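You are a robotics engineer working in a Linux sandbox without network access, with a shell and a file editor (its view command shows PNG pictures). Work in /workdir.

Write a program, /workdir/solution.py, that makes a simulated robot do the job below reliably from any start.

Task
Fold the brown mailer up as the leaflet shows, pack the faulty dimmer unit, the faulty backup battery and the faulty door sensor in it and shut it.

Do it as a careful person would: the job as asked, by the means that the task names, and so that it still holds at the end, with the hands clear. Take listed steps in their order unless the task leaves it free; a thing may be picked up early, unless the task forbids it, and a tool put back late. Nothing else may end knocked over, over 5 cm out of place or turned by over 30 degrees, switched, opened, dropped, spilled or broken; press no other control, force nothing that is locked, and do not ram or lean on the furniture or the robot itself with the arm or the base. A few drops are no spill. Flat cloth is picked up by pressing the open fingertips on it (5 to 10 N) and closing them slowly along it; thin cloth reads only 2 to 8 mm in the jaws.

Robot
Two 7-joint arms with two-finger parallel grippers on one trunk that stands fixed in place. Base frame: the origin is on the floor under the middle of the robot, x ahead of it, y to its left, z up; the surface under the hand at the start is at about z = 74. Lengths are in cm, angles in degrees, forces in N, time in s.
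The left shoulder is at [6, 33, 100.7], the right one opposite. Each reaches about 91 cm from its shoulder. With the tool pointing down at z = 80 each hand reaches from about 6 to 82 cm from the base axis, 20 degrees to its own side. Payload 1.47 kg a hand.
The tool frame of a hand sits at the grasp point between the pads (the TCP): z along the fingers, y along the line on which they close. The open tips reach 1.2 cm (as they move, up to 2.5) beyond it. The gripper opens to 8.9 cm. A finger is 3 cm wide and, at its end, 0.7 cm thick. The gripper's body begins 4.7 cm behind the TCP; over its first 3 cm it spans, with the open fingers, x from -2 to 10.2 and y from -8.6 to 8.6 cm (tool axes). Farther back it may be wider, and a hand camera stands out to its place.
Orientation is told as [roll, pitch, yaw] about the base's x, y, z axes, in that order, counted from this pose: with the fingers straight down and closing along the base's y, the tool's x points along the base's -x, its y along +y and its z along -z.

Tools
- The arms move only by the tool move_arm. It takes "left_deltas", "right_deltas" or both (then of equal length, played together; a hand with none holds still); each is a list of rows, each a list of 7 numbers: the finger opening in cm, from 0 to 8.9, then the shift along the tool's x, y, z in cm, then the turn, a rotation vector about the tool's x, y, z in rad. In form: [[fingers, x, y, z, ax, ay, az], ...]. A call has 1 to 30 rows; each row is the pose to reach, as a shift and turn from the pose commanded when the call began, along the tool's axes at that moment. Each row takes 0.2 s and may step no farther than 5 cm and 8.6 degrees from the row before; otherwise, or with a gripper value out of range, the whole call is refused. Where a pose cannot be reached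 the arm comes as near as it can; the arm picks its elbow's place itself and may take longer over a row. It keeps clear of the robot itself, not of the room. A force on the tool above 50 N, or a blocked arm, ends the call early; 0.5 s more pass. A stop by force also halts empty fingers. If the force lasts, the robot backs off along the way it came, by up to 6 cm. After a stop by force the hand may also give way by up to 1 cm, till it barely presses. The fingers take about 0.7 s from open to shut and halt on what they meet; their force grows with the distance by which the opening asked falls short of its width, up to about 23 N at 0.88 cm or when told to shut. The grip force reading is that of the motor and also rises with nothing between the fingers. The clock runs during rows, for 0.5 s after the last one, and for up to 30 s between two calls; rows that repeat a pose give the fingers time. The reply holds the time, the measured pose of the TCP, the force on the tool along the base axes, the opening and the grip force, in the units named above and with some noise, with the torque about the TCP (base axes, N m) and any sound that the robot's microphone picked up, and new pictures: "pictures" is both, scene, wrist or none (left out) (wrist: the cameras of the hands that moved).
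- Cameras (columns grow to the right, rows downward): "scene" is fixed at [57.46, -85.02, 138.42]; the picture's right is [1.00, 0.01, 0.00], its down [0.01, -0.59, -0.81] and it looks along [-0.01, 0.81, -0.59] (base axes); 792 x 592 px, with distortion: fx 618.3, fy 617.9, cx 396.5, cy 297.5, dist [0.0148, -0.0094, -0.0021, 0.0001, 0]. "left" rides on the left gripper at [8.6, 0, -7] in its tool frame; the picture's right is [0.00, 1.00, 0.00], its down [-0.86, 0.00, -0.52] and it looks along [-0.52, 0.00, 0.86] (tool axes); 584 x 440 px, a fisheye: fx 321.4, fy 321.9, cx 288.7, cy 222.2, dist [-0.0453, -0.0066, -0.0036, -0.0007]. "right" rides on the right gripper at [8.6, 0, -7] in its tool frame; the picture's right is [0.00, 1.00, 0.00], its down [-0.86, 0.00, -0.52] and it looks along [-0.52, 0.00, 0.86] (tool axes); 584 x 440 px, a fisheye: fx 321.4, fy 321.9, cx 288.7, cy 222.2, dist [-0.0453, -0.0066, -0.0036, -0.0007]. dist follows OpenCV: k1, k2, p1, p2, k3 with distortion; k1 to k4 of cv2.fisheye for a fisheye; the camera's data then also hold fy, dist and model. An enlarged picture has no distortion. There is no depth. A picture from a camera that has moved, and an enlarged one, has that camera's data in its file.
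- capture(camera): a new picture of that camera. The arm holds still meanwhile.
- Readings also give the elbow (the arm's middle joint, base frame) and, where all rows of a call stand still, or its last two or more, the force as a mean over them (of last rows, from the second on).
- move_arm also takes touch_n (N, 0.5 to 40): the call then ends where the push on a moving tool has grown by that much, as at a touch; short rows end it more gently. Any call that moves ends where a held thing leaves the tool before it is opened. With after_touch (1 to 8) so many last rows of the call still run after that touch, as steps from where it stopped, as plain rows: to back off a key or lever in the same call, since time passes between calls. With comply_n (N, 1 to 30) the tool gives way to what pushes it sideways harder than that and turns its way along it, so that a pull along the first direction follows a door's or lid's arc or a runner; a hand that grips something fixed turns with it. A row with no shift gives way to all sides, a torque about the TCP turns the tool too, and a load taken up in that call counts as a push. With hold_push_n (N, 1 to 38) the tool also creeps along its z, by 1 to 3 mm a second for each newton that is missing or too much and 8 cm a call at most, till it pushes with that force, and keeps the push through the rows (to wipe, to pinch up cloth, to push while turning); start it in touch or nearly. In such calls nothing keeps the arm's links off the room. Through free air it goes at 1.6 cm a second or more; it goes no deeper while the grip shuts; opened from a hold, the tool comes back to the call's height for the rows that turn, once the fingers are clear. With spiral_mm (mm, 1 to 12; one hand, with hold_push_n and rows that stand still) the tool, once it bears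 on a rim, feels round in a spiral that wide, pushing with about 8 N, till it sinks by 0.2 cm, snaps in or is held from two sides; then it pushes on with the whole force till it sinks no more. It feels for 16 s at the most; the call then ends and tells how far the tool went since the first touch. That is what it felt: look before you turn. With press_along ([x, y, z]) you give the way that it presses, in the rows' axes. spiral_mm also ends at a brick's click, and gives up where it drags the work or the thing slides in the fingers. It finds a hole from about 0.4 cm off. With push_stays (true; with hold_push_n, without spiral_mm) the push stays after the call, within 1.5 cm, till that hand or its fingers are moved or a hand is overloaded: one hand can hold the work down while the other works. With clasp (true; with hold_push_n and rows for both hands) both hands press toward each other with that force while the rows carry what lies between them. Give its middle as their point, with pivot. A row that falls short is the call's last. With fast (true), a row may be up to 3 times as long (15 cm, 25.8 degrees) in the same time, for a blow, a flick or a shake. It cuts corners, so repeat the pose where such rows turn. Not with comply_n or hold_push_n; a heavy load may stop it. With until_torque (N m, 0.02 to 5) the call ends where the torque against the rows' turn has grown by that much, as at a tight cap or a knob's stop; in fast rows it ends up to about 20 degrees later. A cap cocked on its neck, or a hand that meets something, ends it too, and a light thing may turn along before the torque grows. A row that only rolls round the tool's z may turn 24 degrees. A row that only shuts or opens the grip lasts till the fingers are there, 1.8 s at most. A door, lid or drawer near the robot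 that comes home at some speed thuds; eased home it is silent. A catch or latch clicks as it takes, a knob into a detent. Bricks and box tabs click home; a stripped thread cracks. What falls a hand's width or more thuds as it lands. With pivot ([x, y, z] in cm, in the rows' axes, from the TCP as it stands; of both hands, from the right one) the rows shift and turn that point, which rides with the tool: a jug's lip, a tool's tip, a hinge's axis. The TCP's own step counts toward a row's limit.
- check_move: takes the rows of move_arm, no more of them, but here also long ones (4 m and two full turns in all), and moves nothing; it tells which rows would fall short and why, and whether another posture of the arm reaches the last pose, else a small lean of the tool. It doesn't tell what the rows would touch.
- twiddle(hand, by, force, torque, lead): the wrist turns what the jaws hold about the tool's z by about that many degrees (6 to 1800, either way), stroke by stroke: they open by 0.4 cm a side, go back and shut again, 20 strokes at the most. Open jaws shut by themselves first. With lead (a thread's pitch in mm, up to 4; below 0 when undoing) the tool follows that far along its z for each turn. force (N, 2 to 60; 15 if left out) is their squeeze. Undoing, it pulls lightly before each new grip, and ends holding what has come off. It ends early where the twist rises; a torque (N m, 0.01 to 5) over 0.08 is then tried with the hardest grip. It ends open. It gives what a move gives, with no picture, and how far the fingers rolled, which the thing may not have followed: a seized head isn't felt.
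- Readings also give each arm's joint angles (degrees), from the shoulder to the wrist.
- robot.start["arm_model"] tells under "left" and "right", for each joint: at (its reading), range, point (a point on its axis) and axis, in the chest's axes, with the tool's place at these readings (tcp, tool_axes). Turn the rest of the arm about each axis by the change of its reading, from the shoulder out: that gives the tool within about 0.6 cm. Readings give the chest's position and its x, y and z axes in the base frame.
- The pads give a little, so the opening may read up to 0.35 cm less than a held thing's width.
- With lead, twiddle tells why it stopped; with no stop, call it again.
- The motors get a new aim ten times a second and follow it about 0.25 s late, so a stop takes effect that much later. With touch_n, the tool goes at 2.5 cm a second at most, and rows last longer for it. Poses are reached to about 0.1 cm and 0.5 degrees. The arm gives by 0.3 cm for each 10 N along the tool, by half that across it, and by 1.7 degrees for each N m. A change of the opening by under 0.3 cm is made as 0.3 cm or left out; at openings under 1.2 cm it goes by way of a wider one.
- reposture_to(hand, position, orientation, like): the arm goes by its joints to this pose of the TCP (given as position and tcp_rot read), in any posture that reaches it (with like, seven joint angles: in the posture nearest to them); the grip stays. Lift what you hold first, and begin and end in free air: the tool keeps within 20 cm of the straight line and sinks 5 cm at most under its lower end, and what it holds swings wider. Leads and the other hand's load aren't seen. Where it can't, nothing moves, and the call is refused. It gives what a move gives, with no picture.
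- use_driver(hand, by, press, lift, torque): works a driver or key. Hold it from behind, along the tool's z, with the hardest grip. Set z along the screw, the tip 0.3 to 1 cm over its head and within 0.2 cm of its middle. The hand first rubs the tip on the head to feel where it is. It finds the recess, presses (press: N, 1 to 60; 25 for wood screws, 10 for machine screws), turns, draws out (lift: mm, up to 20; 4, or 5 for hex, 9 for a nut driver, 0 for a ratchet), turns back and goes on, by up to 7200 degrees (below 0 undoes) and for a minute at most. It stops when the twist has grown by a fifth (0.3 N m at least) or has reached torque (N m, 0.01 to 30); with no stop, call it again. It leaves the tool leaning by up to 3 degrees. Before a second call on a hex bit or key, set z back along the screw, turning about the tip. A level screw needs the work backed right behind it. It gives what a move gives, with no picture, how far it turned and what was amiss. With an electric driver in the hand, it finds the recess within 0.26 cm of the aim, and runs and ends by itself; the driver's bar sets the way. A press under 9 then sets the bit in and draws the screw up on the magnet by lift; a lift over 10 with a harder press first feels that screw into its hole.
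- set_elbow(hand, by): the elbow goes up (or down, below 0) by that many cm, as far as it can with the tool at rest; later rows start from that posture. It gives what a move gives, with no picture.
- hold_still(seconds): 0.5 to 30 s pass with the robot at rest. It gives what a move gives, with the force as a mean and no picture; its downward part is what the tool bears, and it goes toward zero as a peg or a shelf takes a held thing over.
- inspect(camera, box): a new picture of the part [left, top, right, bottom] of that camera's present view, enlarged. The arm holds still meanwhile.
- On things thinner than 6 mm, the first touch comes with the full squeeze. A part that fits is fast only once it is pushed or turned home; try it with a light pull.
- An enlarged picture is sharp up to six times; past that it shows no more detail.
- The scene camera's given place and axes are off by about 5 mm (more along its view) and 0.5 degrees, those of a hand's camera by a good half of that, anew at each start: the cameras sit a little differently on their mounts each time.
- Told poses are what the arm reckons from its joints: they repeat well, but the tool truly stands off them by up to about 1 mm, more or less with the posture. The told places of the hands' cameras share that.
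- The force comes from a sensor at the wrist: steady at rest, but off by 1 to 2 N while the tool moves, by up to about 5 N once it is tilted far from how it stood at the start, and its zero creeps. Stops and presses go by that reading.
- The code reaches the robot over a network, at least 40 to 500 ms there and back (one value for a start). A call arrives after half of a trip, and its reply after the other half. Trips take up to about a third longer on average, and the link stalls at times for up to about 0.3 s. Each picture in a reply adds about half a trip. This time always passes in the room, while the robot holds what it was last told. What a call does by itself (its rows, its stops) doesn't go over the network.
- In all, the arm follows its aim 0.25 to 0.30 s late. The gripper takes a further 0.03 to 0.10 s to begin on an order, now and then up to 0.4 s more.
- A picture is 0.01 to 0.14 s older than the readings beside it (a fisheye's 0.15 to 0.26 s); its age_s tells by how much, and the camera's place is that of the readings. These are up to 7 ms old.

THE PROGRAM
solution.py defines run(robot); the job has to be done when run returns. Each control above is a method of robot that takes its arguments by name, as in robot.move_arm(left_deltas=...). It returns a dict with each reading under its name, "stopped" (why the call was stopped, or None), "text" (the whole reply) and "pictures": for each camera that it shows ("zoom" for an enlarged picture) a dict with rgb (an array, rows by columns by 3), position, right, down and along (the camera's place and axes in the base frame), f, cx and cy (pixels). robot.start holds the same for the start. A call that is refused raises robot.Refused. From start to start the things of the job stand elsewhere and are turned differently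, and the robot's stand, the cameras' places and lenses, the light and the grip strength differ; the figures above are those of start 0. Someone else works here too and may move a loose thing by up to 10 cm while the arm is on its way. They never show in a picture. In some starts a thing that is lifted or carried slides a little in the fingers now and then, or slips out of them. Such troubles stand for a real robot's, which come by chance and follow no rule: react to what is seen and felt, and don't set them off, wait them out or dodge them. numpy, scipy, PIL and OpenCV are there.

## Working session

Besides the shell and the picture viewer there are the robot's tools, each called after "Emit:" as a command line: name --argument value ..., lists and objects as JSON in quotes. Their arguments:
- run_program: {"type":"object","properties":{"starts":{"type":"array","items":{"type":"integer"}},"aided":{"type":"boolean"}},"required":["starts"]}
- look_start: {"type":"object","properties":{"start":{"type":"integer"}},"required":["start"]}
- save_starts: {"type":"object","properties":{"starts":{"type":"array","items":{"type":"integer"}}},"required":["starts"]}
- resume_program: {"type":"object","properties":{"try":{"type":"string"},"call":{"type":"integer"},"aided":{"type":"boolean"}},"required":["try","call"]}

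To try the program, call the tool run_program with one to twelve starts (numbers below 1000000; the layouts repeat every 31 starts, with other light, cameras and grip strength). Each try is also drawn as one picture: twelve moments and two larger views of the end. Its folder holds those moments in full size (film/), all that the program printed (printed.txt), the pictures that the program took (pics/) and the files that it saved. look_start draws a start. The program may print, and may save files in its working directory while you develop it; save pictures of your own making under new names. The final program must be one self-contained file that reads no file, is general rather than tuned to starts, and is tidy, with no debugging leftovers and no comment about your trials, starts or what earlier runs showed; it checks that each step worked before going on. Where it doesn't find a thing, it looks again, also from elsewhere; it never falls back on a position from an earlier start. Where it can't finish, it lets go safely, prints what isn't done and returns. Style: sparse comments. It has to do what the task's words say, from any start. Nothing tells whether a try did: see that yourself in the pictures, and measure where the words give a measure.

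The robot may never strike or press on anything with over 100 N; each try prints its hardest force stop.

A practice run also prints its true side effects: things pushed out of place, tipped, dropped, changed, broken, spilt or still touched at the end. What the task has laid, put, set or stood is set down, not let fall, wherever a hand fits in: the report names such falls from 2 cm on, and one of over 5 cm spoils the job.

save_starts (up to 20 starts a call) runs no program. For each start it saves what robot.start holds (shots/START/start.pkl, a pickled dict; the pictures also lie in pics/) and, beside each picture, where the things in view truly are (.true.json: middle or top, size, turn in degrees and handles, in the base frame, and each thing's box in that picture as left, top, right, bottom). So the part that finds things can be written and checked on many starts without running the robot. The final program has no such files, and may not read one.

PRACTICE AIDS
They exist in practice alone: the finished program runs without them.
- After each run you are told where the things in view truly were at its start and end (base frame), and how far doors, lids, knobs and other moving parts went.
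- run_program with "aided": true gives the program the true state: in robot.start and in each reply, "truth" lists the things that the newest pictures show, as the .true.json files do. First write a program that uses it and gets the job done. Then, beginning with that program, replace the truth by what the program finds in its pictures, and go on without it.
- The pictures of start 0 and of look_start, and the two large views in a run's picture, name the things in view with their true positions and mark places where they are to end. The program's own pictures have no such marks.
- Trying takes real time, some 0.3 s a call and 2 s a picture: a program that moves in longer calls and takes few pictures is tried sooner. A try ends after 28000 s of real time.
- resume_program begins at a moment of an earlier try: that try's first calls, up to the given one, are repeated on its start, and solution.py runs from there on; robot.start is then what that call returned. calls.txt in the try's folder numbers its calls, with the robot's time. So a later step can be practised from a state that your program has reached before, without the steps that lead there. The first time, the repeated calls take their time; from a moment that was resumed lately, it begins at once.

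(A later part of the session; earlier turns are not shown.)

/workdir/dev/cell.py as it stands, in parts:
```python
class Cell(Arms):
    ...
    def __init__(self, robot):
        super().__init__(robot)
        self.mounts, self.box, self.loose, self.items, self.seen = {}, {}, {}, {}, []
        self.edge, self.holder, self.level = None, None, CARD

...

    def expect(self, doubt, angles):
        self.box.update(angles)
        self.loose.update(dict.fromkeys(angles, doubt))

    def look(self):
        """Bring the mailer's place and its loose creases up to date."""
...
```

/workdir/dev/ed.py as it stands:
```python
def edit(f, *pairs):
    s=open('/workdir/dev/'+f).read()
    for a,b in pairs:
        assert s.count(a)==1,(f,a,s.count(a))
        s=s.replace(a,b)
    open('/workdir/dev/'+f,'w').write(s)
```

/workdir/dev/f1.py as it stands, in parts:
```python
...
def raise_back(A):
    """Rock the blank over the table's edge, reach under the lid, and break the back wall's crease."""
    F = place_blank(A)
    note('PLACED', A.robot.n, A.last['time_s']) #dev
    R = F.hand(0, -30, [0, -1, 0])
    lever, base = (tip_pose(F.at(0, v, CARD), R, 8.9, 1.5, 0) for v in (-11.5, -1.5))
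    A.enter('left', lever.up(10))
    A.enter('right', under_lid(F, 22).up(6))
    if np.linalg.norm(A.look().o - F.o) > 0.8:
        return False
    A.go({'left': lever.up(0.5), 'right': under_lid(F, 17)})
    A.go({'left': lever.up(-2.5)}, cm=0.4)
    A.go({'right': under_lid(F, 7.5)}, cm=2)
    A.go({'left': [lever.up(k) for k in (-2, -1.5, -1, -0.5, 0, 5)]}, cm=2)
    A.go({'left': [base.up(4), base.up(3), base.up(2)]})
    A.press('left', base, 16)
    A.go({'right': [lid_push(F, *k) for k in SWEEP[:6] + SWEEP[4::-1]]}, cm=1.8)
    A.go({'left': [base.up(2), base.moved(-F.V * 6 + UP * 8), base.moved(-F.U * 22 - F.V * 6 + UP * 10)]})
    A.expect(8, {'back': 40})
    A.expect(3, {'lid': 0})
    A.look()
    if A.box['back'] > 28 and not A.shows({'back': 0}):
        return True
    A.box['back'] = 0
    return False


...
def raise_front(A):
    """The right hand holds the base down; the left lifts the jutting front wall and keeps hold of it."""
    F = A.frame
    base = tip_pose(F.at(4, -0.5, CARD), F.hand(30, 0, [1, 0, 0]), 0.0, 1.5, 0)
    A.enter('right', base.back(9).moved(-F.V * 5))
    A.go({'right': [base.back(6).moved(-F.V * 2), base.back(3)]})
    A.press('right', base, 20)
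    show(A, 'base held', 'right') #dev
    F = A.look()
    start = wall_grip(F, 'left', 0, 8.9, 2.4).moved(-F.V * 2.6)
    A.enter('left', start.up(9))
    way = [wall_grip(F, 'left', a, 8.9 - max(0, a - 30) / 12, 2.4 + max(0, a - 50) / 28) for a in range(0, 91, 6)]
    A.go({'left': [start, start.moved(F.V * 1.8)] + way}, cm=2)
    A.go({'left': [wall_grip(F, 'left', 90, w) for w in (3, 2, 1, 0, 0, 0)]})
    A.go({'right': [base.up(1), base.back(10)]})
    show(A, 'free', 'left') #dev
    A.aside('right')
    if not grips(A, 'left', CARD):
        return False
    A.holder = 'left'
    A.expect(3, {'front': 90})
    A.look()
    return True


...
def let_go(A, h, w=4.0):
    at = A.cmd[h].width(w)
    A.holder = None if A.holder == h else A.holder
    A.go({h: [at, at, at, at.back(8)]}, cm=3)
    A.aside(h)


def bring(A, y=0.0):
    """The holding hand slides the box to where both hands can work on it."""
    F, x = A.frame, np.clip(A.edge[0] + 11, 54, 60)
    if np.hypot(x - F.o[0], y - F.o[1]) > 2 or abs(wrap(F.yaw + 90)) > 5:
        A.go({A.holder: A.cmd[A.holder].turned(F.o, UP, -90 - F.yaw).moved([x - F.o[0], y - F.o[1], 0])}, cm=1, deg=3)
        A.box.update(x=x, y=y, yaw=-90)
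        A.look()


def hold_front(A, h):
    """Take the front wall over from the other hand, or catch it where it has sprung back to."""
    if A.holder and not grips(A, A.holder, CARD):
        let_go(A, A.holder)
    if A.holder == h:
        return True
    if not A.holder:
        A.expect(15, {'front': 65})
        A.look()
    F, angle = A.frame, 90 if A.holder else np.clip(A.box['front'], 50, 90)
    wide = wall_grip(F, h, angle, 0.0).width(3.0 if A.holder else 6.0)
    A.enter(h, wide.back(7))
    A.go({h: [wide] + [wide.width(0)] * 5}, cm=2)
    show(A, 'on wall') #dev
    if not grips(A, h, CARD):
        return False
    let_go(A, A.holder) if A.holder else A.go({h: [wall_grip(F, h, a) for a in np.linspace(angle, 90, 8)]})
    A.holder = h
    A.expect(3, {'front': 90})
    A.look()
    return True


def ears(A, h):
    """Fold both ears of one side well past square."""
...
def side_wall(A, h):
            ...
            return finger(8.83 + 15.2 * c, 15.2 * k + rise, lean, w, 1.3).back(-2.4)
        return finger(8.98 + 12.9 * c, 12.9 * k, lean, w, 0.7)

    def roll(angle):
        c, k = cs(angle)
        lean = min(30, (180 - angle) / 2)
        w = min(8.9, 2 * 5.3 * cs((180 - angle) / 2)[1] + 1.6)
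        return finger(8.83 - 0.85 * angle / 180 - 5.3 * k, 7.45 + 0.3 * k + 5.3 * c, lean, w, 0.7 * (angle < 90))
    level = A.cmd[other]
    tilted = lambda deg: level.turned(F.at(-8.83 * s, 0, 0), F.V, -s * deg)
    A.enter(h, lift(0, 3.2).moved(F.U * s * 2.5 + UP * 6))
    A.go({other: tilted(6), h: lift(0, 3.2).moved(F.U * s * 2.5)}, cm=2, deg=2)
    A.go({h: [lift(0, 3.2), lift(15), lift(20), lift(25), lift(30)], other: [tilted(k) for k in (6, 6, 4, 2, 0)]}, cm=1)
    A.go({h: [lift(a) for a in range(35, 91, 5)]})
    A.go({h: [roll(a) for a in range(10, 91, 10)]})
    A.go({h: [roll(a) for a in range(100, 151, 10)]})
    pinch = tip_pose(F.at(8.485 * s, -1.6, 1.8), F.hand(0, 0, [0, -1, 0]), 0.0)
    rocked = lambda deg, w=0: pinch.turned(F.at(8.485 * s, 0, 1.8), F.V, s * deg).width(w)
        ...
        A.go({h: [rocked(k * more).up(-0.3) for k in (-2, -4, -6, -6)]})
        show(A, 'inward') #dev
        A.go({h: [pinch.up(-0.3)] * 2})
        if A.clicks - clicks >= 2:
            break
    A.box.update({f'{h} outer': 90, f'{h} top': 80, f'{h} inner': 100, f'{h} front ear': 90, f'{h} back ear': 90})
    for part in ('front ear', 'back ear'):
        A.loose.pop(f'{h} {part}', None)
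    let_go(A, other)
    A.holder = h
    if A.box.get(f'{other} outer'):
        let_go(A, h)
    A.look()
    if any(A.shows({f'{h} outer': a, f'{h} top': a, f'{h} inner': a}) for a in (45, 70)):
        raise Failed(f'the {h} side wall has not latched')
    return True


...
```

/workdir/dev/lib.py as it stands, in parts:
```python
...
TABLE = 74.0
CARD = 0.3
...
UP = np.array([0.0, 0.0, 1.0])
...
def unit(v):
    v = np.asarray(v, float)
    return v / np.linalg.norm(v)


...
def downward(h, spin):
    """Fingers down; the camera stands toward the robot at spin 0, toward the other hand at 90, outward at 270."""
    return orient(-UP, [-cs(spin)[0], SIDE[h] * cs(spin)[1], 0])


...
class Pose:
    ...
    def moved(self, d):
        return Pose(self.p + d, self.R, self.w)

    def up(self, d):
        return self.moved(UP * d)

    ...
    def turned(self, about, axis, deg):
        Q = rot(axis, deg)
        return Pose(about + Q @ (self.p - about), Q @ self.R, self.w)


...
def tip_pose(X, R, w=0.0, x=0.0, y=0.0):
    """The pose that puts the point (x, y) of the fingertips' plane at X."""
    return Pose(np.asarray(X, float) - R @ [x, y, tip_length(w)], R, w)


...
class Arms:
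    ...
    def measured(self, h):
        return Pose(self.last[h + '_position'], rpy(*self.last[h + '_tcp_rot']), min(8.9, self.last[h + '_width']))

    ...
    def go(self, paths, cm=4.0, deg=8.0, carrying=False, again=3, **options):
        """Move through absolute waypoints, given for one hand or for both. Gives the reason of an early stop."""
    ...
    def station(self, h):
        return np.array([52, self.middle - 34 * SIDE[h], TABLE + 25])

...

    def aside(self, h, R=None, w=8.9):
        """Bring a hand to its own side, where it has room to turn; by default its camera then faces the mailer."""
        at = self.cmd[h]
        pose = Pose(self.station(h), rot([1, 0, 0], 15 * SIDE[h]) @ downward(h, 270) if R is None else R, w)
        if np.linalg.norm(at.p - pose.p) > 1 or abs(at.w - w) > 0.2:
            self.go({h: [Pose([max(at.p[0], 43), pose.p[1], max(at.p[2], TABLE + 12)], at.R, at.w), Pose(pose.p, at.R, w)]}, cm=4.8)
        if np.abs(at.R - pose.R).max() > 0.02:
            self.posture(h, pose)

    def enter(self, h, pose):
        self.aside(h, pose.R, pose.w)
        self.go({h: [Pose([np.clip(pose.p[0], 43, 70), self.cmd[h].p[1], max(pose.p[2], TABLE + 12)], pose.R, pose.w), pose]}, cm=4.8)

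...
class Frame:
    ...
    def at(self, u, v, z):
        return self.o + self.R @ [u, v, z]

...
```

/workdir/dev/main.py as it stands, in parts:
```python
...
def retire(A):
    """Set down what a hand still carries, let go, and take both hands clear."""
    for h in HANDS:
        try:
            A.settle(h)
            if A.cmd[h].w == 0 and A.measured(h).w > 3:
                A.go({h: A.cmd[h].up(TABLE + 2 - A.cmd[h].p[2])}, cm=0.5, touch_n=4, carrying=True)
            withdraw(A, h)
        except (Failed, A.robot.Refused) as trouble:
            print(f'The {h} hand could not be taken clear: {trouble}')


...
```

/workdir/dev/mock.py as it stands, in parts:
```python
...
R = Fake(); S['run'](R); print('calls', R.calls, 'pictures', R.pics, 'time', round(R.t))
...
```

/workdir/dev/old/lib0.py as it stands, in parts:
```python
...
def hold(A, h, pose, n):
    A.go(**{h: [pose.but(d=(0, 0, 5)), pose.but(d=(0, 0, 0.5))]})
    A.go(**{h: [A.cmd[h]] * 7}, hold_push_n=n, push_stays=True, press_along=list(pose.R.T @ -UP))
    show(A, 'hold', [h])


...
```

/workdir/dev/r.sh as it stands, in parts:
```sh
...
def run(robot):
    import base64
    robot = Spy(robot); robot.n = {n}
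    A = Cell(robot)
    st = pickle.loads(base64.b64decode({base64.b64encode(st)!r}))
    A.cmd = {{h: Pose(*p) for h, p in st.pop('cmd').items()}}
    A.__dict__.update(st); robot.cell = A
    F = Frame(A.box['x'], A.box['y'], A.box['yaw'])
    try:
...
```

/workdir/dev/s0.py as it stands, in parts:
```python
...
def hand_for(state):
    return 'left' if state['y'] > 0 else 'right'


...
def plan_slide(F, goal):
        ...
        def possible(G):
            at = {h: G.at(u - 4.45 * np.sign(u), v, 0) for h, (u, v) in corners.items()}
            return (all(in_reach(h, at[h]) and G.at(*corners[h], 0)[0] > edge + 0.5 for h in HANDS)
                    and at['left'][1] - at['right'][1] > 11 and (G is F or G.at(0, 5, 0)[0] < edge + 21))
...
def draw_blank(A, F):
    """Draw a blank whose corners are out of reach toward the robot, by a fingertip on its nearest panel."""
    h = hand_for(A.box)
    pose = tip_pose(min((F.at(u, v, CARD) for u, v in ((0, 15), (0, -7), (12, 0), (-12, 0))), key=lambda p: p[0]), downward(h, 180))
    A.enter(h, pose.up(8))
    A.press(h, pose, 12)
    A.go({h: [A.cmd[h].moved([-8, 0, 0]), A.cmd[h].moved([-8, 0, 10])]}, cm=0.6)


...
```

```bash
cd /workdir && PYTHONPATH=dev python3 - <<'E'
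from ed import edit
edit('lib.py',
("""            self.go({h: [Pose([max(at.p[0], 43), pose.p[1], max(at.p[2], TABLE + 12)], at.R, at.w), Pose(pose.p, at.R, w)]}, cm=4.8)""",
 """            self.go({h: [self.gate(h, at), Pose(pose.p, at.R, w)]}, cm=4.8)"""),
("""        self.go({h: [Pose([np.clip(pose.p[0], 43, 70), self.cmd[h].p[1], max(pose.p[2], TABLE + 12)], pose.R, pose.w), pose]}, cm=4.8)""",
 """        self.go({h: [self.gate(h, pose), pose]}, cm=4.8)"""),
("""    def aside(self""","""    def gate(self, h, pose):
        \"\"\"The waypoint between a pose and the hand's station; it keeps the wrist clear of the robot's trunk.\"\"\"
        x = np.clip(pose.p[0], max(43, 39 + 24.6 * pose.R[0, 2]), 70)
        return Pose([x, self.station(h)[1], max(pose.p[2], TABLE + 12)], pose.R, pose.w)

    def aside(self"""))
edit('f1.py',
("[base.up(2), base.moved(-F.V * 6 + UP * 8), base.moved(-F.U * 22 - F.V * 6 + UP * 10)]})","[base.up(2), base.up(10)]})\n    A.aside('left')"),
("""    A.holder = 'left'
""","""    A.hold('left')
"""),
("""        A.box.update(x=x, y=y, yaw=-90)
""","""        A.box.update(x=x, y=y, yaw=-90)
        A.hold(A.holder)
"""),
("""    A.holder = h
    A.expect(3""","""    A.hold(h)
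    A.expect(3"""),
("""    let_go(A, other)
    A.holder = h
""","""    let_go(A, other)
    A.hold(h)
"""),
("""    A.holder = h
    A.look()
    return True


def withdraw(A, h):
""","""    A.hold(h)
    A.look()
    return True


def withdraw(A, h):
    \"\"\"Set down what the hand still carries, let go, and take the hand clear.\"\"\"
    if A.cmd[h].w == 0 and 3.5 < A.measured(h).w < 5:
        A.go({h: A.cmd[h].up(TABLE + 2 - A.cmd[h].p[2])}, cm=0.5, touch_n=4, carrying=True)
"""),
("""    level = A.cmd[other]
    tilted = lambda deg: level.turned(""","""    tilted = lambda deg: A.rest.turned("""),
("""                A.aside(h)
        A.look()
""","""                A.aside(h)
        if A.holder:
            A.go({A.holder: A.rest})
        A.look()
"""))
edit('cell.py',
("self.edge, self.holder, self.level = None, None, CARD","self.edge, self.holder, self.rest, self.level = None, None, None, CARD"),
("""    def expect(""","""    def hold(self, h):
        self.holder, self.rest = h, self.cmd[h]

    def expect("""))
edit('main.py',
("""    \"\"\"Set down what a hand still carries, let go, and take both hands clear.\"\"\"
""",""),
("""            if A.cmd[h].w == 0 and A.measured(h).w > 3:
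                A.go({h: A.cmd[h].up(TABLE + 2 - A.cmd[h].p[2])}, cm=0.5, touch_n=4, carrying=True)
""",""))
edit('s0.py',
("G.at(*corners[h], 0)[0] > edge + 0.5","G.at(*corners[h], 0)[0] + 1.5 * abs(G.V[0]) > edge + 0.7"),
("""    \"\"\"Draw a blank whose corners are out of reach toward the robot, by a fingertip on its nearest panel.\"\"\"
    h = hand_for(A.box)
    pose = tip_pose(min((F.at(u, v, CARD) for u, v in ((0, 15), (0, -7), (12, 0), (-12, 0))), key=lambda p: p[0]), downward(h, 180))
""","""    \"\"\"Drag a blank whose corners are out of reach, or over the edge, by a fingertip on one of its panels.\"\"\"
    h, shift = hand_for(A.box), 8 * unit([A.edge[0] + 17, 0, TABLE] - F.at(0, 5, 0))
    panels = [F.at(u, v, CARD) for u, v in ((0, 15), (0, -4), (12, 0), (-12, 0))]
    pose = tip_pose(max(panels, key=lambda p: p @ shift), downward(h, 180))
"""),
("[A.cmd[h].moved([-8, 0, 0]), A.cmd[h].moved([-8, 0, 10])]","[A.cmd[h].moved(shift), A.cmd[h].moved(shift + UP * 10)]"))
s=open('/workdir/dev/r.sh').read()
s=s.replace("A.__dict__.update(st); robot.cell = A","A.__dict__.update(st); robot.cell = A; A.rest = A.cmd.get(A.holder)")
open('/workdir/dev/r.sh','w').write(s)
E
dev/b.sh; for n in 16 7 13 0 20; do python3 dev/mock.py $n; done
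```

```text
calls 391 pictures 109 time 595
aside:33-60.4 slide_blank:43-71.6 enter:30-65.3 raise_front:34-43.3 let_go:35-53.4
calls 413 pictures 115 time 633
aside:38-69.3 slide_blank:48-72.2 enter:33-70.7 raise_back:45-70.8 overfold_back:52-70.0 shut:47-71.1
calls 390 pictures 109 time 585
aside:34-64.8 enter:32-68.0
calls 391 pictures 109 time 594
aside:33-60.4 enter:30-65.3 raise_front:34-43.3 let_go:35-53.4
calls 390 pictures 109 time 588
aside:33-60.4 enter:30-65.3 raise_front:34-43.3 let_go:35-53.4
```

Emit:
run_program --starts '[0,1,3,12,13,14,20,38]' --aided true

```text
start 0: the program ran to its end; ended at 576 s after 321 calls; force stops 0; side effects: none; picture: runs/050_start0/film.png
truly, at the start (base frame, cm): brown mailer middle [59.4, -13.0, 74.1], turned -7.0 degrees; faulty dimmer unit middle [48.8, 17.3, 74.9], turned 123.0 degrees; brown mailer inside top [59.5, -12.6, 74.3], turned -7.0 degrees; faulty backup battery middle [74.1, 37.5, 74.8], turned 1.0 degrees; faulty door sensor middle [52.5, -38.4, 74.8], turned -176.0 degrees; brown mailer left front ear middle [47.5, -20.5, 74.1], turned to -0.0 degrees (shut 90.0, open 0.0); brown mailer left outer wall middle [47.0, -11.4, 74.1], turned to -0.0 degrees (shut 90.0, open 0.0); brown mailer left wall top middle [43.1, -10.9, 74.1], turned to -0.0 degrees (shut 90.0, open 0.0); brown mailer left inner wall middle [39.2, -10.4, 74.1], turned to -0.0 degrees (shut 90.0, open 0.0); brown mailer front wall middle [58.3, -21.9, 74.1], turned to 0.0 degrees (shut 90.0, open 0.0); brown mailer left lid wing middle [51.3, 6.1, 74.1], turned to 0.0 degrees (shut 90.0, open 0.0); brown mailer left back ear middle [49.7, -2.8, 74.1], turned to 0.0 degrees (shut 90.0, open 0.0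); brown mailer tuck flap middle [62.7, 13.3, 74.1], turned to -0.0 degrees (shut 90.0, open 0.0); brown mailer back wall middle [60.6, -4.0, 74.1], turned to -0.0 degrees (shut 90.0, open 0.0); brown mailer lid middle [61.7, 4.8, 74.1], turned to -0.0 degrees (shut 90.0, open 0.0); brown mailer right front ear middle [69.1, -23.2, 74.1], turned to -0.0 degrees (shut 90.0, open 0.0)
truly, at the end (base frame, cm): brown mailer middle [56.8, -0.2, 74.1], turned -87.0 degrees; faulty dimmer unit middle [59.2, 43.1, 74.9], turned 90.0 degrees; brown mailer inside top [57.2, -0.2, 74.3], turned -87.0 degrees; faulty backup battery middle [49.0, 42.8, 74.8], turned -90.0 degrees; faulty door sensor middle [49.4, -43.0, 74.8], turned -90.0 degrees; brown mailer left wall top middle [56.2, 13.2, 80.2], turned to 39.8 degrees (shut 90.0, open 0.0); brown mailer left lid wing middle [61.9, 10.4, 86.6], turned to 0.1 degrees (shut 90.0, open 0.0); brown mailer right lid wing middle [62.8, -10.4, 86.6], turned to 0.1 degrees (shut 90.0, open 0.0); brown mailer right inner wall middle [57.8, -20.6, 74.2], turned to 0.1 degrees (shut 90.0, open 0.0); brown mailer left inner wall middle [56.4, 10.0, 82.3], turned to 60.0 degrees (shut 90.0, open 0.0); brown mailer right wall top middle [57.6, -16.7, 74.2], turned to 0.1 degrees (shut 90.0, open 0.0); brown mailer left outer wall middle [56.3, 10.9, 77.0], turned to 51.0 degrees (shut 90.0, open 0.0); brown mailer right front ear middle [51.6, -8.9, 78.4], turned to 90.9 degrees (shut 90.0, open 0.0); brown mailer right outer wall middle [57.4, -12.7, 74.1], turned to -0.0 degrees (shut 90.0, open 0.0); brown mailer left front ear middle [50.8, 7.9, 78.4], turned to 91.3 degrees (shut 90.0, open 0.0); brown mailer right back ear middle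 [60.3, -8.7, 77.7], turned to 88.4 degrees (shut 90.0, open 0.0)
truly, parts that move: brown mailer left front ear turns from 90 (shut) to 0 (open) degrees: -0 at the start, -0 to 159.1 on the way, 91.3 at the end; brown mailer left outer wall turns from 90 (shut) to 0 (open) degrees: -0 at the start, -0.3 to 90.4 on the way, 51 at the end; brown mailer left wall top turns from 90 (shut) to 0 (open) degrees: -0 at the start, -1 to 98.2 on the way, 39.8 at the end; brown mailer left inner wall turns from 90 (shut) to 0 (open) degrees: -0 at the start, -0 to 103.3 on the way, 60 at the end; brown mailer front wall turns from 90 (shut) to 0 (open) degrees: 0 at the start, -3.8 to 90 on the way, 51.9 at the end; brown mailer left lid wing turns from 90 (shut) to 0 (open) degrees: 0 at the start, 0 to 0.1 on the way, 0.1 at the end; brown mailer left back ear turns from 90 (shut) to 0 (open) degrees: 0 at the start, -75.6 to 153.9 on the way, 88.2 at the end; brown mailer tuck flap turns from 90 (shut) to 0 (open) degrees: -0 at the start, -0 to -0 on the way, -0 at the end
Stopped: side wall left: it did not hold. Not done: side wall left, side wall right, pack battery, pack sensor, pack dimmer, tuck right, wing right, wing left, shut right

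start 1: the program ran to its end; ended at 584 s after 312 calls; force stops 0; side effects: none; picture: runs/050_start1/film.png
truly, at the start (base frame, cm): brown mailer middle [59.4, -0.3, 74.1], turned -141.0 degrees; faulty dimmer unit middle [48.8, 16.7, 74.9], turned -37.0 degrees; brown mailer inside top [59.7, -0.6, 74.3], turned -141.0 degrees; faulty backup battery middle [60.2, 24.1, 74.8], turned 72.0 degrees; faulty door sensor middle [69.1, -38.2, 74.8], turned -47.0 degrees; brown mailer right inner wall middle [43.6, -13.1, 74.1], turned to 0.0 degrees (shut 90.0, open 0.0); brown mailer right wall top middle [46.6, -10.7, 74.1], turned to 0.0 degrees (shut 90.0, open 0.0); brown mailer left front ear middle [62.3, 13.5, 74.1], turned to -0.0 degrees (shut 90.0, open 0.0); brown mailer right outer wall middle [49.7, -8.2, 74.1], turned to -0.0 degrees (shut 90.0, open 0.0); brown mailer right back ear middle [56.6, -14.1, 74.1], turned to 0.0 degrees (shut 90.0, open 0.0); brown mailer right front ear middle [45.4, -0.2, 74.1], turned to -0.0 degrees (shut 90.0, open 0.0); brown mailer left wall top middle [72.3, 10.1, 74.1], turned to 0.0 degrees (shut 90.0, open 0.0); brown mailer left inner wall middle [75.3, 12.5, 74.1], turned to 0.0 degrees (shut 90.0, open 0.0); brown mailer front wall middle [53.8, 6.7, 74.1], turned to 0.0 degrees (shut 90.0, open 0.0); brown mailer left outer wall middle [69.2, 7.5, 74.1], turned to -0.0 degrees (shut 90.0, open 0.0); brown mailer right lid wing middle [62.6, -20.8, 74.1], turned to 0.0 degrees (shut 90.0, open 0.0)
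truly, at the end (base frame, cm): brown mailer middle [56.6, -0.7, 74.1], turned -87.0 degrees; faulty dimmer unit middle [59.2, 43.0, 74.9], turned -90.0 degrees; brown mailer inside top [57.0, -0.6, 74.3], turned -87.0 degrees; faulty backup battery middle [49.2, 43.1, 74.8], turned 90.0 degrees; faulty door sensor middle [49.1, -43.2, 74.8], turned -89.0 degrees; brown mailer right lid wing middle [62.5, -10.7, 86.6], turned to 0.3 degrees (shut 90.0, open 0.0); brown mailer left lid wing middle [61.3, 10.0, 86.6], turned to 0.3 degrees (shut 90.0, open 0.0); brown mailer right inner wall middle [57.8, -21.0, 74.2], turned to 0.4 degrees (shut 90.0, open 0.0); brown mailer left wall top middle [55.8, 12.7, 80.2], turned to 42.9 degrees (shut 90.0, open 0.0); brown mailer left inner wall middle [56.0, 9.3, 81.8], turned to 65.3 degrees (shut 90.0, open 0.0); brown mailer right wall top middle [57.6, -17.1, 74.2], turned to 0.4 degrees (shut 90.0, open 0.0); brown mailer right front ear middle [51.4, -9.4, 78.4], turned to 92.8 degrees (shut 90.0, open 0.0); brown mailer left outer wall middle [55.9, 10.4, 77.0], turned to 51.2 degrees (shut 90.0, open 0.0); brown mailer right outer wall middle [57.3, -13.1, 74.1], turned to -0.0 degrees (shut 90.0, open 0.0); brown mailer left front ear middle [50.4, 7.7, 78.4], turned to 84.9 degrees (shut 90.0, open 0.0); brown mailer right back ear middle [60.1, -9.0, 77.6], turned to 89.2 degrees (shut 90.0, open 0.0)
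truly, parts that move: brown mailer right inner wall turns from 90 (shut) to 0 (open) degrees: 0 at the start, 0 to 0.8 on the way, 0.4 at the end; brown mailer right wall top turns from 90 (shut) to 0 (open) degrees: 0 at the start, 0 to 0.7 on the way, 0.4 at the end; brown mailer left front ear turns from 90 (shut) to 0 (open) degrees: -0 at the start, -0 to 159.8 on the way, 84.9 at the end; brown mailer right outer wall turns from 90 (shut) to 0 (open) degrees: -0 at the start, -0.2 to 6 on the way, -0 at the end; brown mailer right back ear turns from 90 (shut) to 0 (open) degrees: 0 at the start, -76.1 to 154.4 on the way, 89.2 at the end; brown mailer right front ear turns from 90 (shut) to 0 (open) degrees: -0 at the start, -0 to 160.3 on the way, 92.8 at the end; brown mailer left wall top turns from 90 (shut) to 0 (open) degrees: 0 at the start, -1.1 to 98.1 on the way, 42.9 at the end; brown mailer left inner wall turns from 90 (shut) to 0 (open) degrees: 0 at the start, 0 to 109.8 on the way, 65.3 at the end
Stopped: side wall left: it did not hold. Not done: side wall left, side wall right, pack battery, pack sensor, pack dimmer, tuck right, wing right, wing left, shut right

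start 3: the program ran to its end; ended at 981 s after 538 calls; force stops 0; side effects: none; picture: runs/050_start3/film.png
truly, at the start (base frame, cm): brown mailer middle [60.8, -7.5, 74.1], turned 48.0 degrees; faulty dimmer unit middle [59.5, 40.8, 74.9], turned -84.0 degrees; brown mailer inside top [60.5, -7.2, 74.3], turned 48.0 degrees; faulty backup battery middle [74.5, 32.8, 74.8], turned 8.0 degrees; faulty door sensor middle [55.7, -31.9, 74.8], turned 12.0 degrees; brown mailer tuck flap middle [41.3, 10.3, 74.1], turned to -0.0 degrees (shut 90.0, open 0.0); brown mailer right lid wing middle [54.6, 12.3, 74.1], turned to 0.0 degrees (shut 90.0, open 0.0); brown mailer left back ear middle [46.9, -9.5, 74.1], turned to 0.0 degrees (shut 90.0, open 0.0); brown mailer left wall top middle [49.7, -19.7, 74.1], turned to 0.0 degrees (shut 90.0, open 0.0); brown mailer left outer wall middle [52.4, -16.7, 74.1], turned to -0.0 degrees (shut 90.0, open 0.0); brown mailer left inner wall middle [47.1, -22.6, 74.1], turned to 0.0 degrees (shut 90.0, open 0.0); brown mailer left lid wing middle [40.6, -3.1, 74.1], turned to 0.0 degrees (shut 90.0, open 0.0); brown mailer lid middle [47.6, 4.6, 74.1], turned to -0.0 degrees (shut 90.0, open 0.0); brown mailer back wall middle [54.1, -1.4, 74.1], turned to -0.0 degrees (shut 90.0, open 0.0); brown mailer left front ear middle [60.1, -21.5, 74.1], turned to -0.0 degrees (shut 90.0, open 0.0); brown mailer right back ear middle [61.6, 6.6, 74.1], turned to 0.0 degrees (shut 90.0, open 0.0)
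truly, at the end (base frame, cm): brown mailer left wall top middle [52.9, -5.4, 81.5], turned to 82.2 degrees (shut 90.0, open 0.0); brown mailer right wall top middle [52.8, -22.5, 81.5], turned to 81.7 degrees (shut 90.0, open 0.0); brown mailer left outer wall middle [52.9, -5.1, 77.8], turned to 89.7 degrees (shut 90.0, open 0.0); brown mailer right outer wall middle [52.8, -22.8, 77.8], turned to 89.7 degrees (shut 90.0, open 0.0); brown mailer left inner wall middle [52.9, -5.8, 78.0], turned to 97.2 degrees (shut 90.0, open 0.0); brown mailer right inner wall middle [52.8, -22.1, 78.0], turned to 97.7 degrees (shut 90.0, open 0.0); brown mailer lid middle [52.9, -13.9, 81.2], turned to 91.5 degrees (shut 90.0, open 0.0); brown mailer front wall middle [47.4, -13.9, 77.8], turned to 89.3 degrees (shut 90.0, open 0.0)
truly, parts that move: brown mailer tuck flap turns from 90 (shut) to 0 (open) degrees: -0 at the start, -0.7 to 123.5 on the way, 88.2 at the end; brown mailer right lid wing turns from 90 (shut) to 0 (open) degrees: 0 at the start, 0 to 161.5 on the way, 94 at the end; brown mailer left back ear turns from 90 (shut) to 0 (open) degrees: 0 at the start, -76.7 to 153.5 on the way, 89.5 at the end; brown mailer left wall top turns from 90 (shut) to 0 (open) degrees: 0 at the start, -1 to 98.3 on the way, 82.2 at the end; brown mailer left outer wall turns from 90 (shut) to 0 (open) degrees: -0 at the start, -0.3 to 90.3 on the way, 89.7 at the end; brown mailer left inner wall turns from 90 (shut) to 0 (open) degrees: 0 at the start, 0 to 109.2 on the way, 97.2 at the end; brown mailer left lid wing turns from 90 (shut) to 0 (open) degrees: 0 at the start, 0 to 161.6 on the way, 94.4 at the end; brown mailer lid turns from 90 (shut) to 0 (open) degrees: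 -0 at the start, -0.5 to 91.5 on the way, 91.5 at the end

start 12: the program ran to its end; ended at 1021 s after 522 calls; force stops 0; side effects: none; picture: runs/050_start12/film.png
truly, at the start (base frame, cm): brown mailer middle [59.4, 6.1, 74.1], turned -55.0 degrees; faulty dimmer unit middle [57.1, 34.1, 74.9], turned -62.0 degrees; brown mailer inside top [59.7, 6.3, 74.3], turned -55.0 degrees; faulty backup battery middle [67.7, 33.0, 74.8], turned -109.0 degrees; faulty door sensor middle [59.6, -19.1, 74.8], turned 65.0 degrees; brown mailer front wall middle [52.0, 0.9, 74.1], turned to 0.0 degrees (shut 90.0, open 0.0); brown mailer right front ear middle [58.3, -8.0, 74.1], turned to -0.0 degrees (shut 90.0, open 0.0); brown mailer left inner wall middle [47.7, 22.8, 74.1], turned to 0.0 degrees (shut 90.0, open 0.0); brown mailer left front ear middle [45.8, 9.9, 74.1], turned to -0.0 degrees (shut 90.0, open 0.0); brown mailer left wall top middle [49.9, 19.6, 74.1], turned to 0.0 degrees (shut 90.0, open 0.0); brown mailer right outer wall middle [66.5, -4.2, 74.1], turned to -0.0 degrees (shut 90.0, open 0.0); brown mailer left outer wall middle [52.2, 16.3, 74.1], turned to -0.0 degrees (shut 90.0, open 0.0); brown mailer right wall top middle [68.8, -7.4, 74.1], turned to 0.0 degrees (shut 90.0, open 0.0); brown mailer left back ear middle [60.4, 20.1, 74.1], turned to 0.0 degrees (shut 90.0, open 0.0); brown mailer right inner wall middle [71.1, -10.7, 74.1], turned to 0.0 degrees (shut 90.0, open 0.0); brown mailer back wall middle [66.8, 11.3, 74.1], turned to -0.0 degrees (shut 90.0, open 0.0)
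truly, at the end (base frame, cm): brown mailer left wall top middle [55.2, -5.5, 81.5], turned to 84.4 degrees (shut 90.0, open 0.0); brown mailer right wall top middle [55.0, -22.5, 81.5], turned to 84.1 degrees (shut 90.0, open 0.0); brown mailer left outer wall middle [55.2, -5.1, 77.8], turned to 89.6 degrees (shut 90.0, open 0.0); brown mailer right outer wall middle [55.0, -22.8, 77.8], turned to 89.7 degrees (shut 90.0, open 0.0); brown mailer left inner wall middle [55.2, -5.8, 77.9], turned to 95.0 degrees (shut 90.0, open 0.0); brown mailer right inner wall middle [55.0, -22.1, 77.9], turned to 95.3 degrees (shut 90.0, open 0.0); brown mailer lid middle [55.1, -14.0, 81.2], turned to 91.5 degrees (shut 90.0, open 0.0); brown mailer front wall middle [49.7, -13.9, 77.8], turned to 89.3 degrees (shut 90.0, open 0.0)
truly, parts that move: brown mailer front wall turns from 90 (shut) to 0 (open) degrees: 0 at the start, -3.8 to 89.8 on the way, 89.3 at the end; brown mailer right front ear turns from 90 (shut) to 0 (open) degrees: -0 at the start, -0 to 160.3 on the way, 89.5 at the end; brown mailer left inner wall turns from 90 (shut) to 0 (open) degrees: 0 at the start, 0 to 99.2 on the way, 95 at the end; brown mailer left front ear turns from 90 (shut) to 0 (open) degrees: -0 at the start, -0 to 160.7 on the way, 89.5 at the end; brown mailer left wall top turns from 90 (shut) to 0 (open) degrees: 0 at the start, -1.1 to 98.7 on the way, 84.4 at the end; brown mailer right outer wall turns from 90 (shut) to 0 (open) degrees: -0 at the start, -0.3 to 90.3 on the way, 89.7 at the end; brown mailer left outer wall turns from 90 (shut) to 0 (open) degrees: -0 at the start, -0.3 to 90.3 on the way, 89.6 at the end; brown mailer right wall top turns from 90 (shut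) to 0 (open) degrees: 0 at the start, 0 to 98.4 on the way, 84.1 at the end

start 13: the program ran to its end; ended at 840 s after 463 calls; force stops 0; side effects: none; picture: runs/050_start13/film.png
truly, at the start (base frame, cm): brown mailer middle [52.3, 3.9, 74.1], turned -90.0 degrees; faulty dimmer unit middle [59.7, 32.6, 74.9], turned -98.0 degrees; brown mailer inside top [52.7, 3.9, 74.3], turned -90.0 degrees; faulty backup battery middle [68.5, 33.3, 74.8], turned 136.0 degrees; faulty door sensor middle [63.1, -23.9, 74.8], turned -87.0 degrees; brown mailer right front ear middle [43.3, -6.9, 74.1], turned to -0.0 degrees (shut 90.0, open 0.0); brown mailer right outer wall middle [52.2, -8.6, 74.1], turned to -0.0 degrees (shut 90.0, open 0.0); brown mailer right wall top middle [52.2, -12.6, 74.1], turned to 0.0 degrees (shut 90.0, open 0.0); brown mailer right inner wall middle [52.2, -16.5, 74.1], turned to 0.0 degrees (shut 90.0, open 0.0); brown mailer front wall middle [43.3, 4.0, 74.1], turned to -0.0 degrees (shut 90.0, open 0.0); brown mailer right back ear middle [61.2, -7.1, 74.1], turned to 0.0 degrees (shut 90.0, open 0.0); brown mailer left front ear middle [43.5, 14.9, 74.1], turned to -0.0 degrees (shut 90.0, open 0.0); brown mailer left wall top middle [52.4, 20.4, 74.1], turned to 0.0 degrees (shut 90.0, open 0.0); brown mailer left inner wall middle [52.4, 24.3, 74.1], turned to 0.0 degrees (shut 90.0, open 0.0); brown mailer left outer wall middle [52.4, 16.4, 74.1], turned to -0.0 degrees (shut 90.0, open 0.0); brown mailer back wall middle [61.4, 3.8, 74.1], turned to -0.0 degrees (shut 90.0, open 0.0)
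truly, at the end (base frame, cm): brown mailer middle [55.0, -13.9, 74.1], turned -90.0 degrees; brown mailer left wall top middle [55.0, -5.4, 81.5], turned to 81.7 degrees (shut 90.0, open 0.0); brown mailer right wall top middle [55.0, -22.4, 81.5], turned to 81.9 degrees (shut 90.0, open 0.0); brown mailer left outer wall middle [55.0, -5.1, 77.8], turned to 89.7 degrees (shut 90.0, open 0.0); brown mailer right outer wall middle [55.0, -22.8, 77.8], turned to 89.7 degrees (shut 90.0, open 0.0); brown mailer left inner wall middle [55.0, -5.8, 78.0], turned to 97.7 degrees (shut 90.0, open 0.0); brown mailer right inner wall middle [55.0, -22.0, 78.0], turned to 97.5 degrees (shut 90.0, open 0.0); brown mailer lid middle [55.0, -13.9, 81.2], turned to 91.5 degrees (shut 90.0, open 0.0); brown mailer front wall middle [49.5, -13.9, 77.8], turned to 89.3 degrees (shut 90.0, open 0.0)
truly, parts that move: brown mailer right front ear turns from 90 (shut) to 0 (open) degrees: -0 at the start, -0 to 161.4 on the way, 89.5 at the end; brown mailer right outer wall turns from 90 (shut) to 0 (open) degrees: -0 at the start, -0.3 to 90.3 on the way, 89.7 at the end; brown mailer right wall top turns from 90 (shut) to 0 (open) degrees: 0 at the start, -0.1 to 98.2 on the way, 81.9 at the end; brown mailer right inner wall turns from 90 (shut) to 0 (open) degrees: 0 at the start, -0.1 to 109 on the way, 97.5 at the end; brown mailer front wall turns from 90 (shut) to 0 (open) degrees: -0 at the start, -3.6 to 89.8 on the way, 89.3 at the end; brown mailer right back ear turns from 90 (shut) to 0 (open) degrees: 0 at the start, -75.3 to 152.3 on the way, 89.5 at the end; brown mailer left front ear turns from 90 (shut) to 0 (open) degrees: -0 at the start, -0 to 159.4 on the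 way, 89.5 at the end; brown mailer left wall top turns from 90 (shut) to 0 (open) degrees: 0 at the start, -1.1 to 98.2 on the way, 81.7 at the end

start 14: the program ran to its end; ended at 832 s after 486 calls; force stops 0; side effects: none; picture: runs/050_start14/film.png
truly, at the start (base frame, cm): brown mailer middle [63.5, 7.1, 74.1], turned 108.0 degrees; faulty dimmer unit middle [54.1, 54.7, 74.9], turned 46.0 degrees; brown mailer inside top [63.1, 7.0, 74.3], turned 108.0 degrees; faulty backup battery middle [84.1, 43.9, 74.8], turned 71.0 degrees; faulty door sensor middle [50.9, -21.2, 74.8], turned -146.0 degrees; brown mailer left lid wing middle [49.7, -8.3, 74.1], turned to 0.0 degrees (shut 90.0, open 0.0); brown mailer tuck flap middle [38.3, -1.0, 74.1], turned to -0.0 degrees (shut 90.0, open 0.0); brown mailer lid middle [46.4, 1.6, 74.1], turned to -0.0 degrees (shut 90.0, open 0.0); brown mailer left back ear middle [58.4, -6.0, 74.1], turned to 0.0 degrees (shut 90.0, open 0.0); brown mailer back wall middle [54.9, 4.3, 74.1], turned to -0.0 degrees (shut 90.0, open 0.0); brown mailer right lid wing middle [43.3, 11.5, 74.1], turned to 0.0 degrees (shut 90.0, open 0.0); brown mailer left outer wall middle [67.4, -4.8, 74.1], turned to -0.0 degrees (shut 90.0, open 0.0); brown mailer left wall top middle [68.6, -8.6, 74.1], turned to 0.0 degrees (shut 90.0, open 0.0); brown mailer left inner wall middle [69.8, -12.3, 74.1], turned to 0.0 degrees (shut 90.0, open 0.0); brown mailer right back ear middle [51.7, 14.8, 74.1], turned to 0.0 degrees (shut 90.0, open 0.0); brown mailer right inner wall middle [57.2, 26.6, 74.1], turned to 0.0 degrees (shut 90.0, open 0.0)
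truly, at the end (base frame, cm): brown mailer middle [53.3, -14.0, 74.1], turned -90.0 degrees; brown mailer left wall top middle [53.3, -5.5, 81.5], turned to 81.3 degrees (shut 90.0, open 0.0); brown mailer right wall top middle [53.3, -22.5, 81.5], turned to 81.1 degrees (shut 90.0, open 0.0); brown mailer left outer wall middle [53.3, -5.1, 77.8], turned to 89.7 degrees (shut 90.0, open 0.0); brown mailer right outer wall middle [53.3, -22.8, 77.8], turned to 89.7 degrees (shut 90.0, open 0.0); brown mailer left inner wall middle [53.3, -5.8, 78.0], turned to 98.0 degrees (shut 90.0, open 0.0); brown mailer right inner wall middle [53.3, -22.1, 78.0], turned to 98.2 degrees (shut 90.0, open 0.0); brown mailer lid middle [53.3, -14.0, 81.2], turned to 91.5 degrees (shut 90.0, open 0.0); brown mailer front wall middle [47.8, -14.0, 77.8], turned to 89.3 degrees (shut 90.0, open 0.0)
truly, parts that move: brown mailer left lid wing turns from 90 (shut) to 0 (open) degrees: 0 at the start, 0 to 160.7 on the way, 92.5 at the end; brown mailer tuck flap turns from 90 (shut) to 0 (open) degrees: -0 at the start, -0.5 to 115 on the way, 88.2 at the end; brown mailer lid turns from 90 (shut) to 0 (open) degrees: -0 at the start, -0.7 to 91.5 on the way, 91.5 at the end; brown mailer left back ear turns from 90 (shut) to 0 (open) degrees: 0 at the start, -76.8 to 152.5 on the way, 89.5 at the end; brown mailer back wall turns from 90 (shut) to 0 (open) degrees: -0 at the start, -0.9 to 162.1 on the way, 91 at the end; brown mailer right lid wing turns from 90 (shut) to 0 (open) degrees: 0 at the start, 0 to 164 on the way, 95.1 at the end; brown mailer left outer wall turns from 90 (shut) to 0 (open) degrees: -0 at the start, -0.3 to 90.3 on the way, 89.7 at the end; brown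 mailer left wall top turns from 90 (shut) to 0 (open) degrees: 0 at the start, -1.1 to 98.3 on the way, 81.3 at the end

start 20: the program ran to its end; ended at 820 s after 463 calls; force stops 0; side effects: none; picture: runs/050_start20/film.png
truly, at the start (base frame, cm): brown mailer middle [58.8, -12.3, 74.1], turned -67.0 degrees; faulty dimmer unit middle [66.2, 32.0, 74.9], turned 7.0 degrees; brown mailer inside top [59.2, -12.2, 74.3], turned -67.0 degrees; faulty backup battery middle [50.7, 22.5, 74.8], turned -43.0 degrees; faulty door sensor middle [56.4, -35.6, 74.8], turned 32.0 degrees; brown mailer front wall middle [50.5, -15.8, 74.1], turned to 0.0 degrees (shut 90.0, open 0.0); brown mailer left front ear middle [46.4, -5.7, 74.1], turned to -0.0 degrees (shut 90.0, open 0.0); brown mailer right front ear middle [54.8, -25.8, 74.1], turned to -0.0 degrees (shut 90.0, open 0.0); brown mailer left outer wall middle [54.0, -0.8, 74.1], turned to -0.0 degrees (shut 90.0, open 0.0); brown mailer right outer wall middle [63.6, -23.8, 74.1], turned to -0.0 degrees (shut 90.0, open 0.0); brown mailer left wall top middle [52.4, 2.9, 74.1], turned to 0.0 degrees (shut 90.0, open 0.0); brown mailer left inner wall middle [50.9, 6.5, 74.1], turned to 0.0 degrees (shut 90.0, open 0.0); brown mailer right wall top middle [65.2, -27.5, 74.1], turned to 0.0 degrees (shut 90.0, open 0.0); brown mailer back wall middle [67.2, -8.8, 74.1], turned to -0.0 degrees (shut 90.0, open 0.0); brown mailer right inner wall middle [66.7, -31.1, 74.1], turned to 0.0 degrees (shut 90.0, open 0.0); brown mailer left back ear middle [62.8, 1.2, 74.1], turned to 0.0 degrees (shut 90.0, open 0.0)
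truly, at the end (base frame, cm): brown mailer right wall top middle [52.9, -22.7, 81.5], turned to 81.0 degrees (shut 90.0, open 0.0); brown mailer left wall top middle [52.8, -5.6, 81.5], turned to 81.5 degrees (shut 90.0, open 0.0); brown mailer right outer wall middle [52.9, -23.0, 77.8], turned to 89.7 degrees (shut 90.0, open 0.0); brown mailer left outer wall middle [52.8, -5.3, 77.8], turned to 89.7 degrees (shut 90.0, open 0.0); brown mailer right inner wall middle [52.9, -22.3, 78.0], turned to 98.3 degrees (shut 90.0, open 0.0); brown mailer left inner wall middle [52.8, -6.0, 78.0], turned to 97.9 degrees (shut 90.0, open 0.0); brown mailer lid middle [52.9, -14.2, 81.2], turned to 91.5 degrees (shut 90.0, open 0.0); brown mailer front wall middle [47.4, -14.2, 77.8], turned to 89.3 degrees (shut 90.0, open 0.0); brown mailer tuck flap middle [47.7, -14.2, 77.7], turned to 88.2 degrees (shut 90.0, open 0.0); brown mailer back wall middle [58.2, -14.1, 77.8], turned to 91.0 degrees (shut 90.0, open 0.0)
truly, parts that move: brown mailer front wall turns from 90 (shut) to 0 (open) degrees: 0 at the start, -3.6 to 89.8 on the way, 89.3 at the end; brown mailer left front ear turns from 90 (shut) to 0 (open) degrees: -0 at the start, -0 to 162 on the way, 89.5 at the end; brown mailer right front ear turns from 90 (shut) to 0 (open) degrees: -0 at the start, -0 to 160.7 on the way, 89.5 at the end; brown mailer left outer wall turns from 90 (shut) to 0 (open) degrees: -0 at the start, -0.3 to 90.3 on the way, 89.7 at the end; brown mailer right outer wall turns from 90 (shut) to 0 (open) degrees: -0 at the start, -0.4 to 90.3 on the way, 89.7 at the end; brown mailer left wall top turns from 90 (shut) to 0 (open) degrees: 0 at the start, -1.2 to 98.2 on the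 way, 81.5 at the end; brown mailer left inner wall turns from 90 (shut) to 0 (open) degrees: 0 at the start, 0 to 108.5 on the way, 97.9 at the end; brown mailer right wall top turns from 90 (shut) to 0 (open) degrees: 0 at the start, 0 to 98.5 on the way, 81 at the end

start 38: the program ran to its end; ended at 502 s after 292 calls; force stops 0; side effects: none; picture: runs/050_start38/film.png
truly, at the start (base frame, cm): brown mailer middle [69.8, 0.1, 74.1], turned 61.0 degrees; faulty dimmer unit middle [63.0, 37.4, 74.9], turned 4.0 degrees; brown mailer inside top [69.4, 0.3, 74.3], turned 61.0 degrees; faulty backup battery middle [70.8, 26.1, 74.8], turned -73.0 degrees; faulty door sensor middle [59.9, -30.4, 74.8], turned 107.0 degrees; brown mailer left lid wing middle [49.1, -0.4, 74.1], turned to 0.0 degrees (shut 90.0, open 0.0); brown mailer left inner wall middle [59.9, -17.8, 74.1], turned to 0.0 degrees (shut 90.0, open 0.0); brown mailer left back ear middle [56.7, -5.2, 74.1], turned to 0.0 degrees (shut 90.0, open 0.0); brown mailer left wall top middle [61.8, -14.4, 74.1], turned to 0.0 degrees (shut 90.0, open 0.0); brown mailer left outer wall middle [63.7, -10.9, 74.1], turned to -0.0 degrees (shut 90.0, open 0.0); brown mailer lid middle [54.0, 8.7, 74.1], turned to -0.0 degrees (shut 90.0, open 0.0); brown mailer back wall middle [61.8, 4.4, 74.1], turned to -0.0 degrees (shut 90.0, open 0.0); brown mailer tuck flap middle [46.5, 12.8, 74.1], turned to -0.0 degrees (shut 90.0, open 0.0); brown mailer left front ear middle [72.3, -13.7, 74.1], turned to -0.0 degrees (shut 90.0, open 0.0)
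truly, at the end (base frame, cm): brown mailer middle [57.4, -1.9, 74.2], turned -90.0 degrees; faulty dimmer unit middle [59.2, 43.0, 74.9], turned -90.0 degrees; brown mailer inside top [57.8, -1.9, 74.3], turned -90.0 degrees; faulty backup battery middle [69.3, 43.0, 74.8], turned -90.0 degrees; faulty door sensor middle [59.1, -43.0, 74.8], turned 90.0 degrees; brown mailer right inner wall middle [57.4, -22.3, 74.2], turned to 0.0 degrees (shut 90.0, open 0.0); brown mailer left inner wall middle [57.4, 18.5, 74.2], turned to 0.0 degrees (shut 90.0, open 0.0); brown mailer right wall top middle [57.4, -18.4, 74.1], turned to -0.0 degrees (shut 90.0, open 0.0); brown mailer left wall top middle [57.4, 14.6, 74.1], turned to -0.0 degrees (shut 90.0, open 0.0); brown mailer right outer wall middle [57.4, -14.4, 74.2], turned to -0.0 degrees (shut 90.0, open 0.0); brown mailer right front ear middle [48.5, -12.8, 74.2], turned to 0.0 degrees (shut 90.0, open 0.0); brown mailer left outer wall middle [57.4, 10.6, 74.2], turned to 0.0 degrees (shut 90.0, open 0.0); brown mailer left front ear middle [48.5, 9.0, 74.2], turned to 0.0 degrees (shut 90.0, open 0.0); brown mailer right back ear middle [66.3, -12.8, 74.2], turned to 0.0 degrees (shut 90.0, open 0.0); brown mailer left back ear middle [66.3, 9.0, 74.2], turned to 0.0 degrees (shut 90.0, open 0.0); brown mailer right lid wing middle [75.3, -12.3, 74.2], turned to 0.0 degrees (shut 90.0, open 0.0)
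truly, parts that move: brown mailer left lid wing turns from 90 (shut) to 0 (open) degrees: 0 at the start, 0 to 0 on the way, 0 at the end; brown mailer left inner wall turns from 90 (shut) to 0 (open) degrees: 0 at the start, 0 to 0 on the way, 0 at the end; brown mailer left back ear turns from 90 (shut) to 0 (open) degrees: 0 at the start, 0 to 0 on the way, 0 at the end; brown mailer left wall top turns from 90 (shut) to 0 (open) degrees: 0 at the start, 0 to 0 on the way, -0 at the end; brown mailer left outer wall turns from 90 (shut) to 0 (open) degrees: -0 at the start, -0 to -0 on the way, 0 at the end; brown mailer lid turns from 90 (shut) to 0 (open) degrees: -0 at the start, -0 to -0 on the way, -0 at the end; brown mailer back wall turns from 90 (shut) to 0 (open) degrees: -0 at the start, -0 to -0 on the way, 0 at the end; brown mailer tuck flap turns from 90 (shut) to 0 (open) degrees: -0 at the start, -0 to 0.1 on the way, 0.1 at the end
Stopped: the blank could not be laid at the edge. Not done: raise back, overfold back, raise front, ears right, ears left, nudge back left, side wall left, side wall right, pack battery, pack sensor, pack dimmer, tuck right, wing right, wing left, shut right
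```

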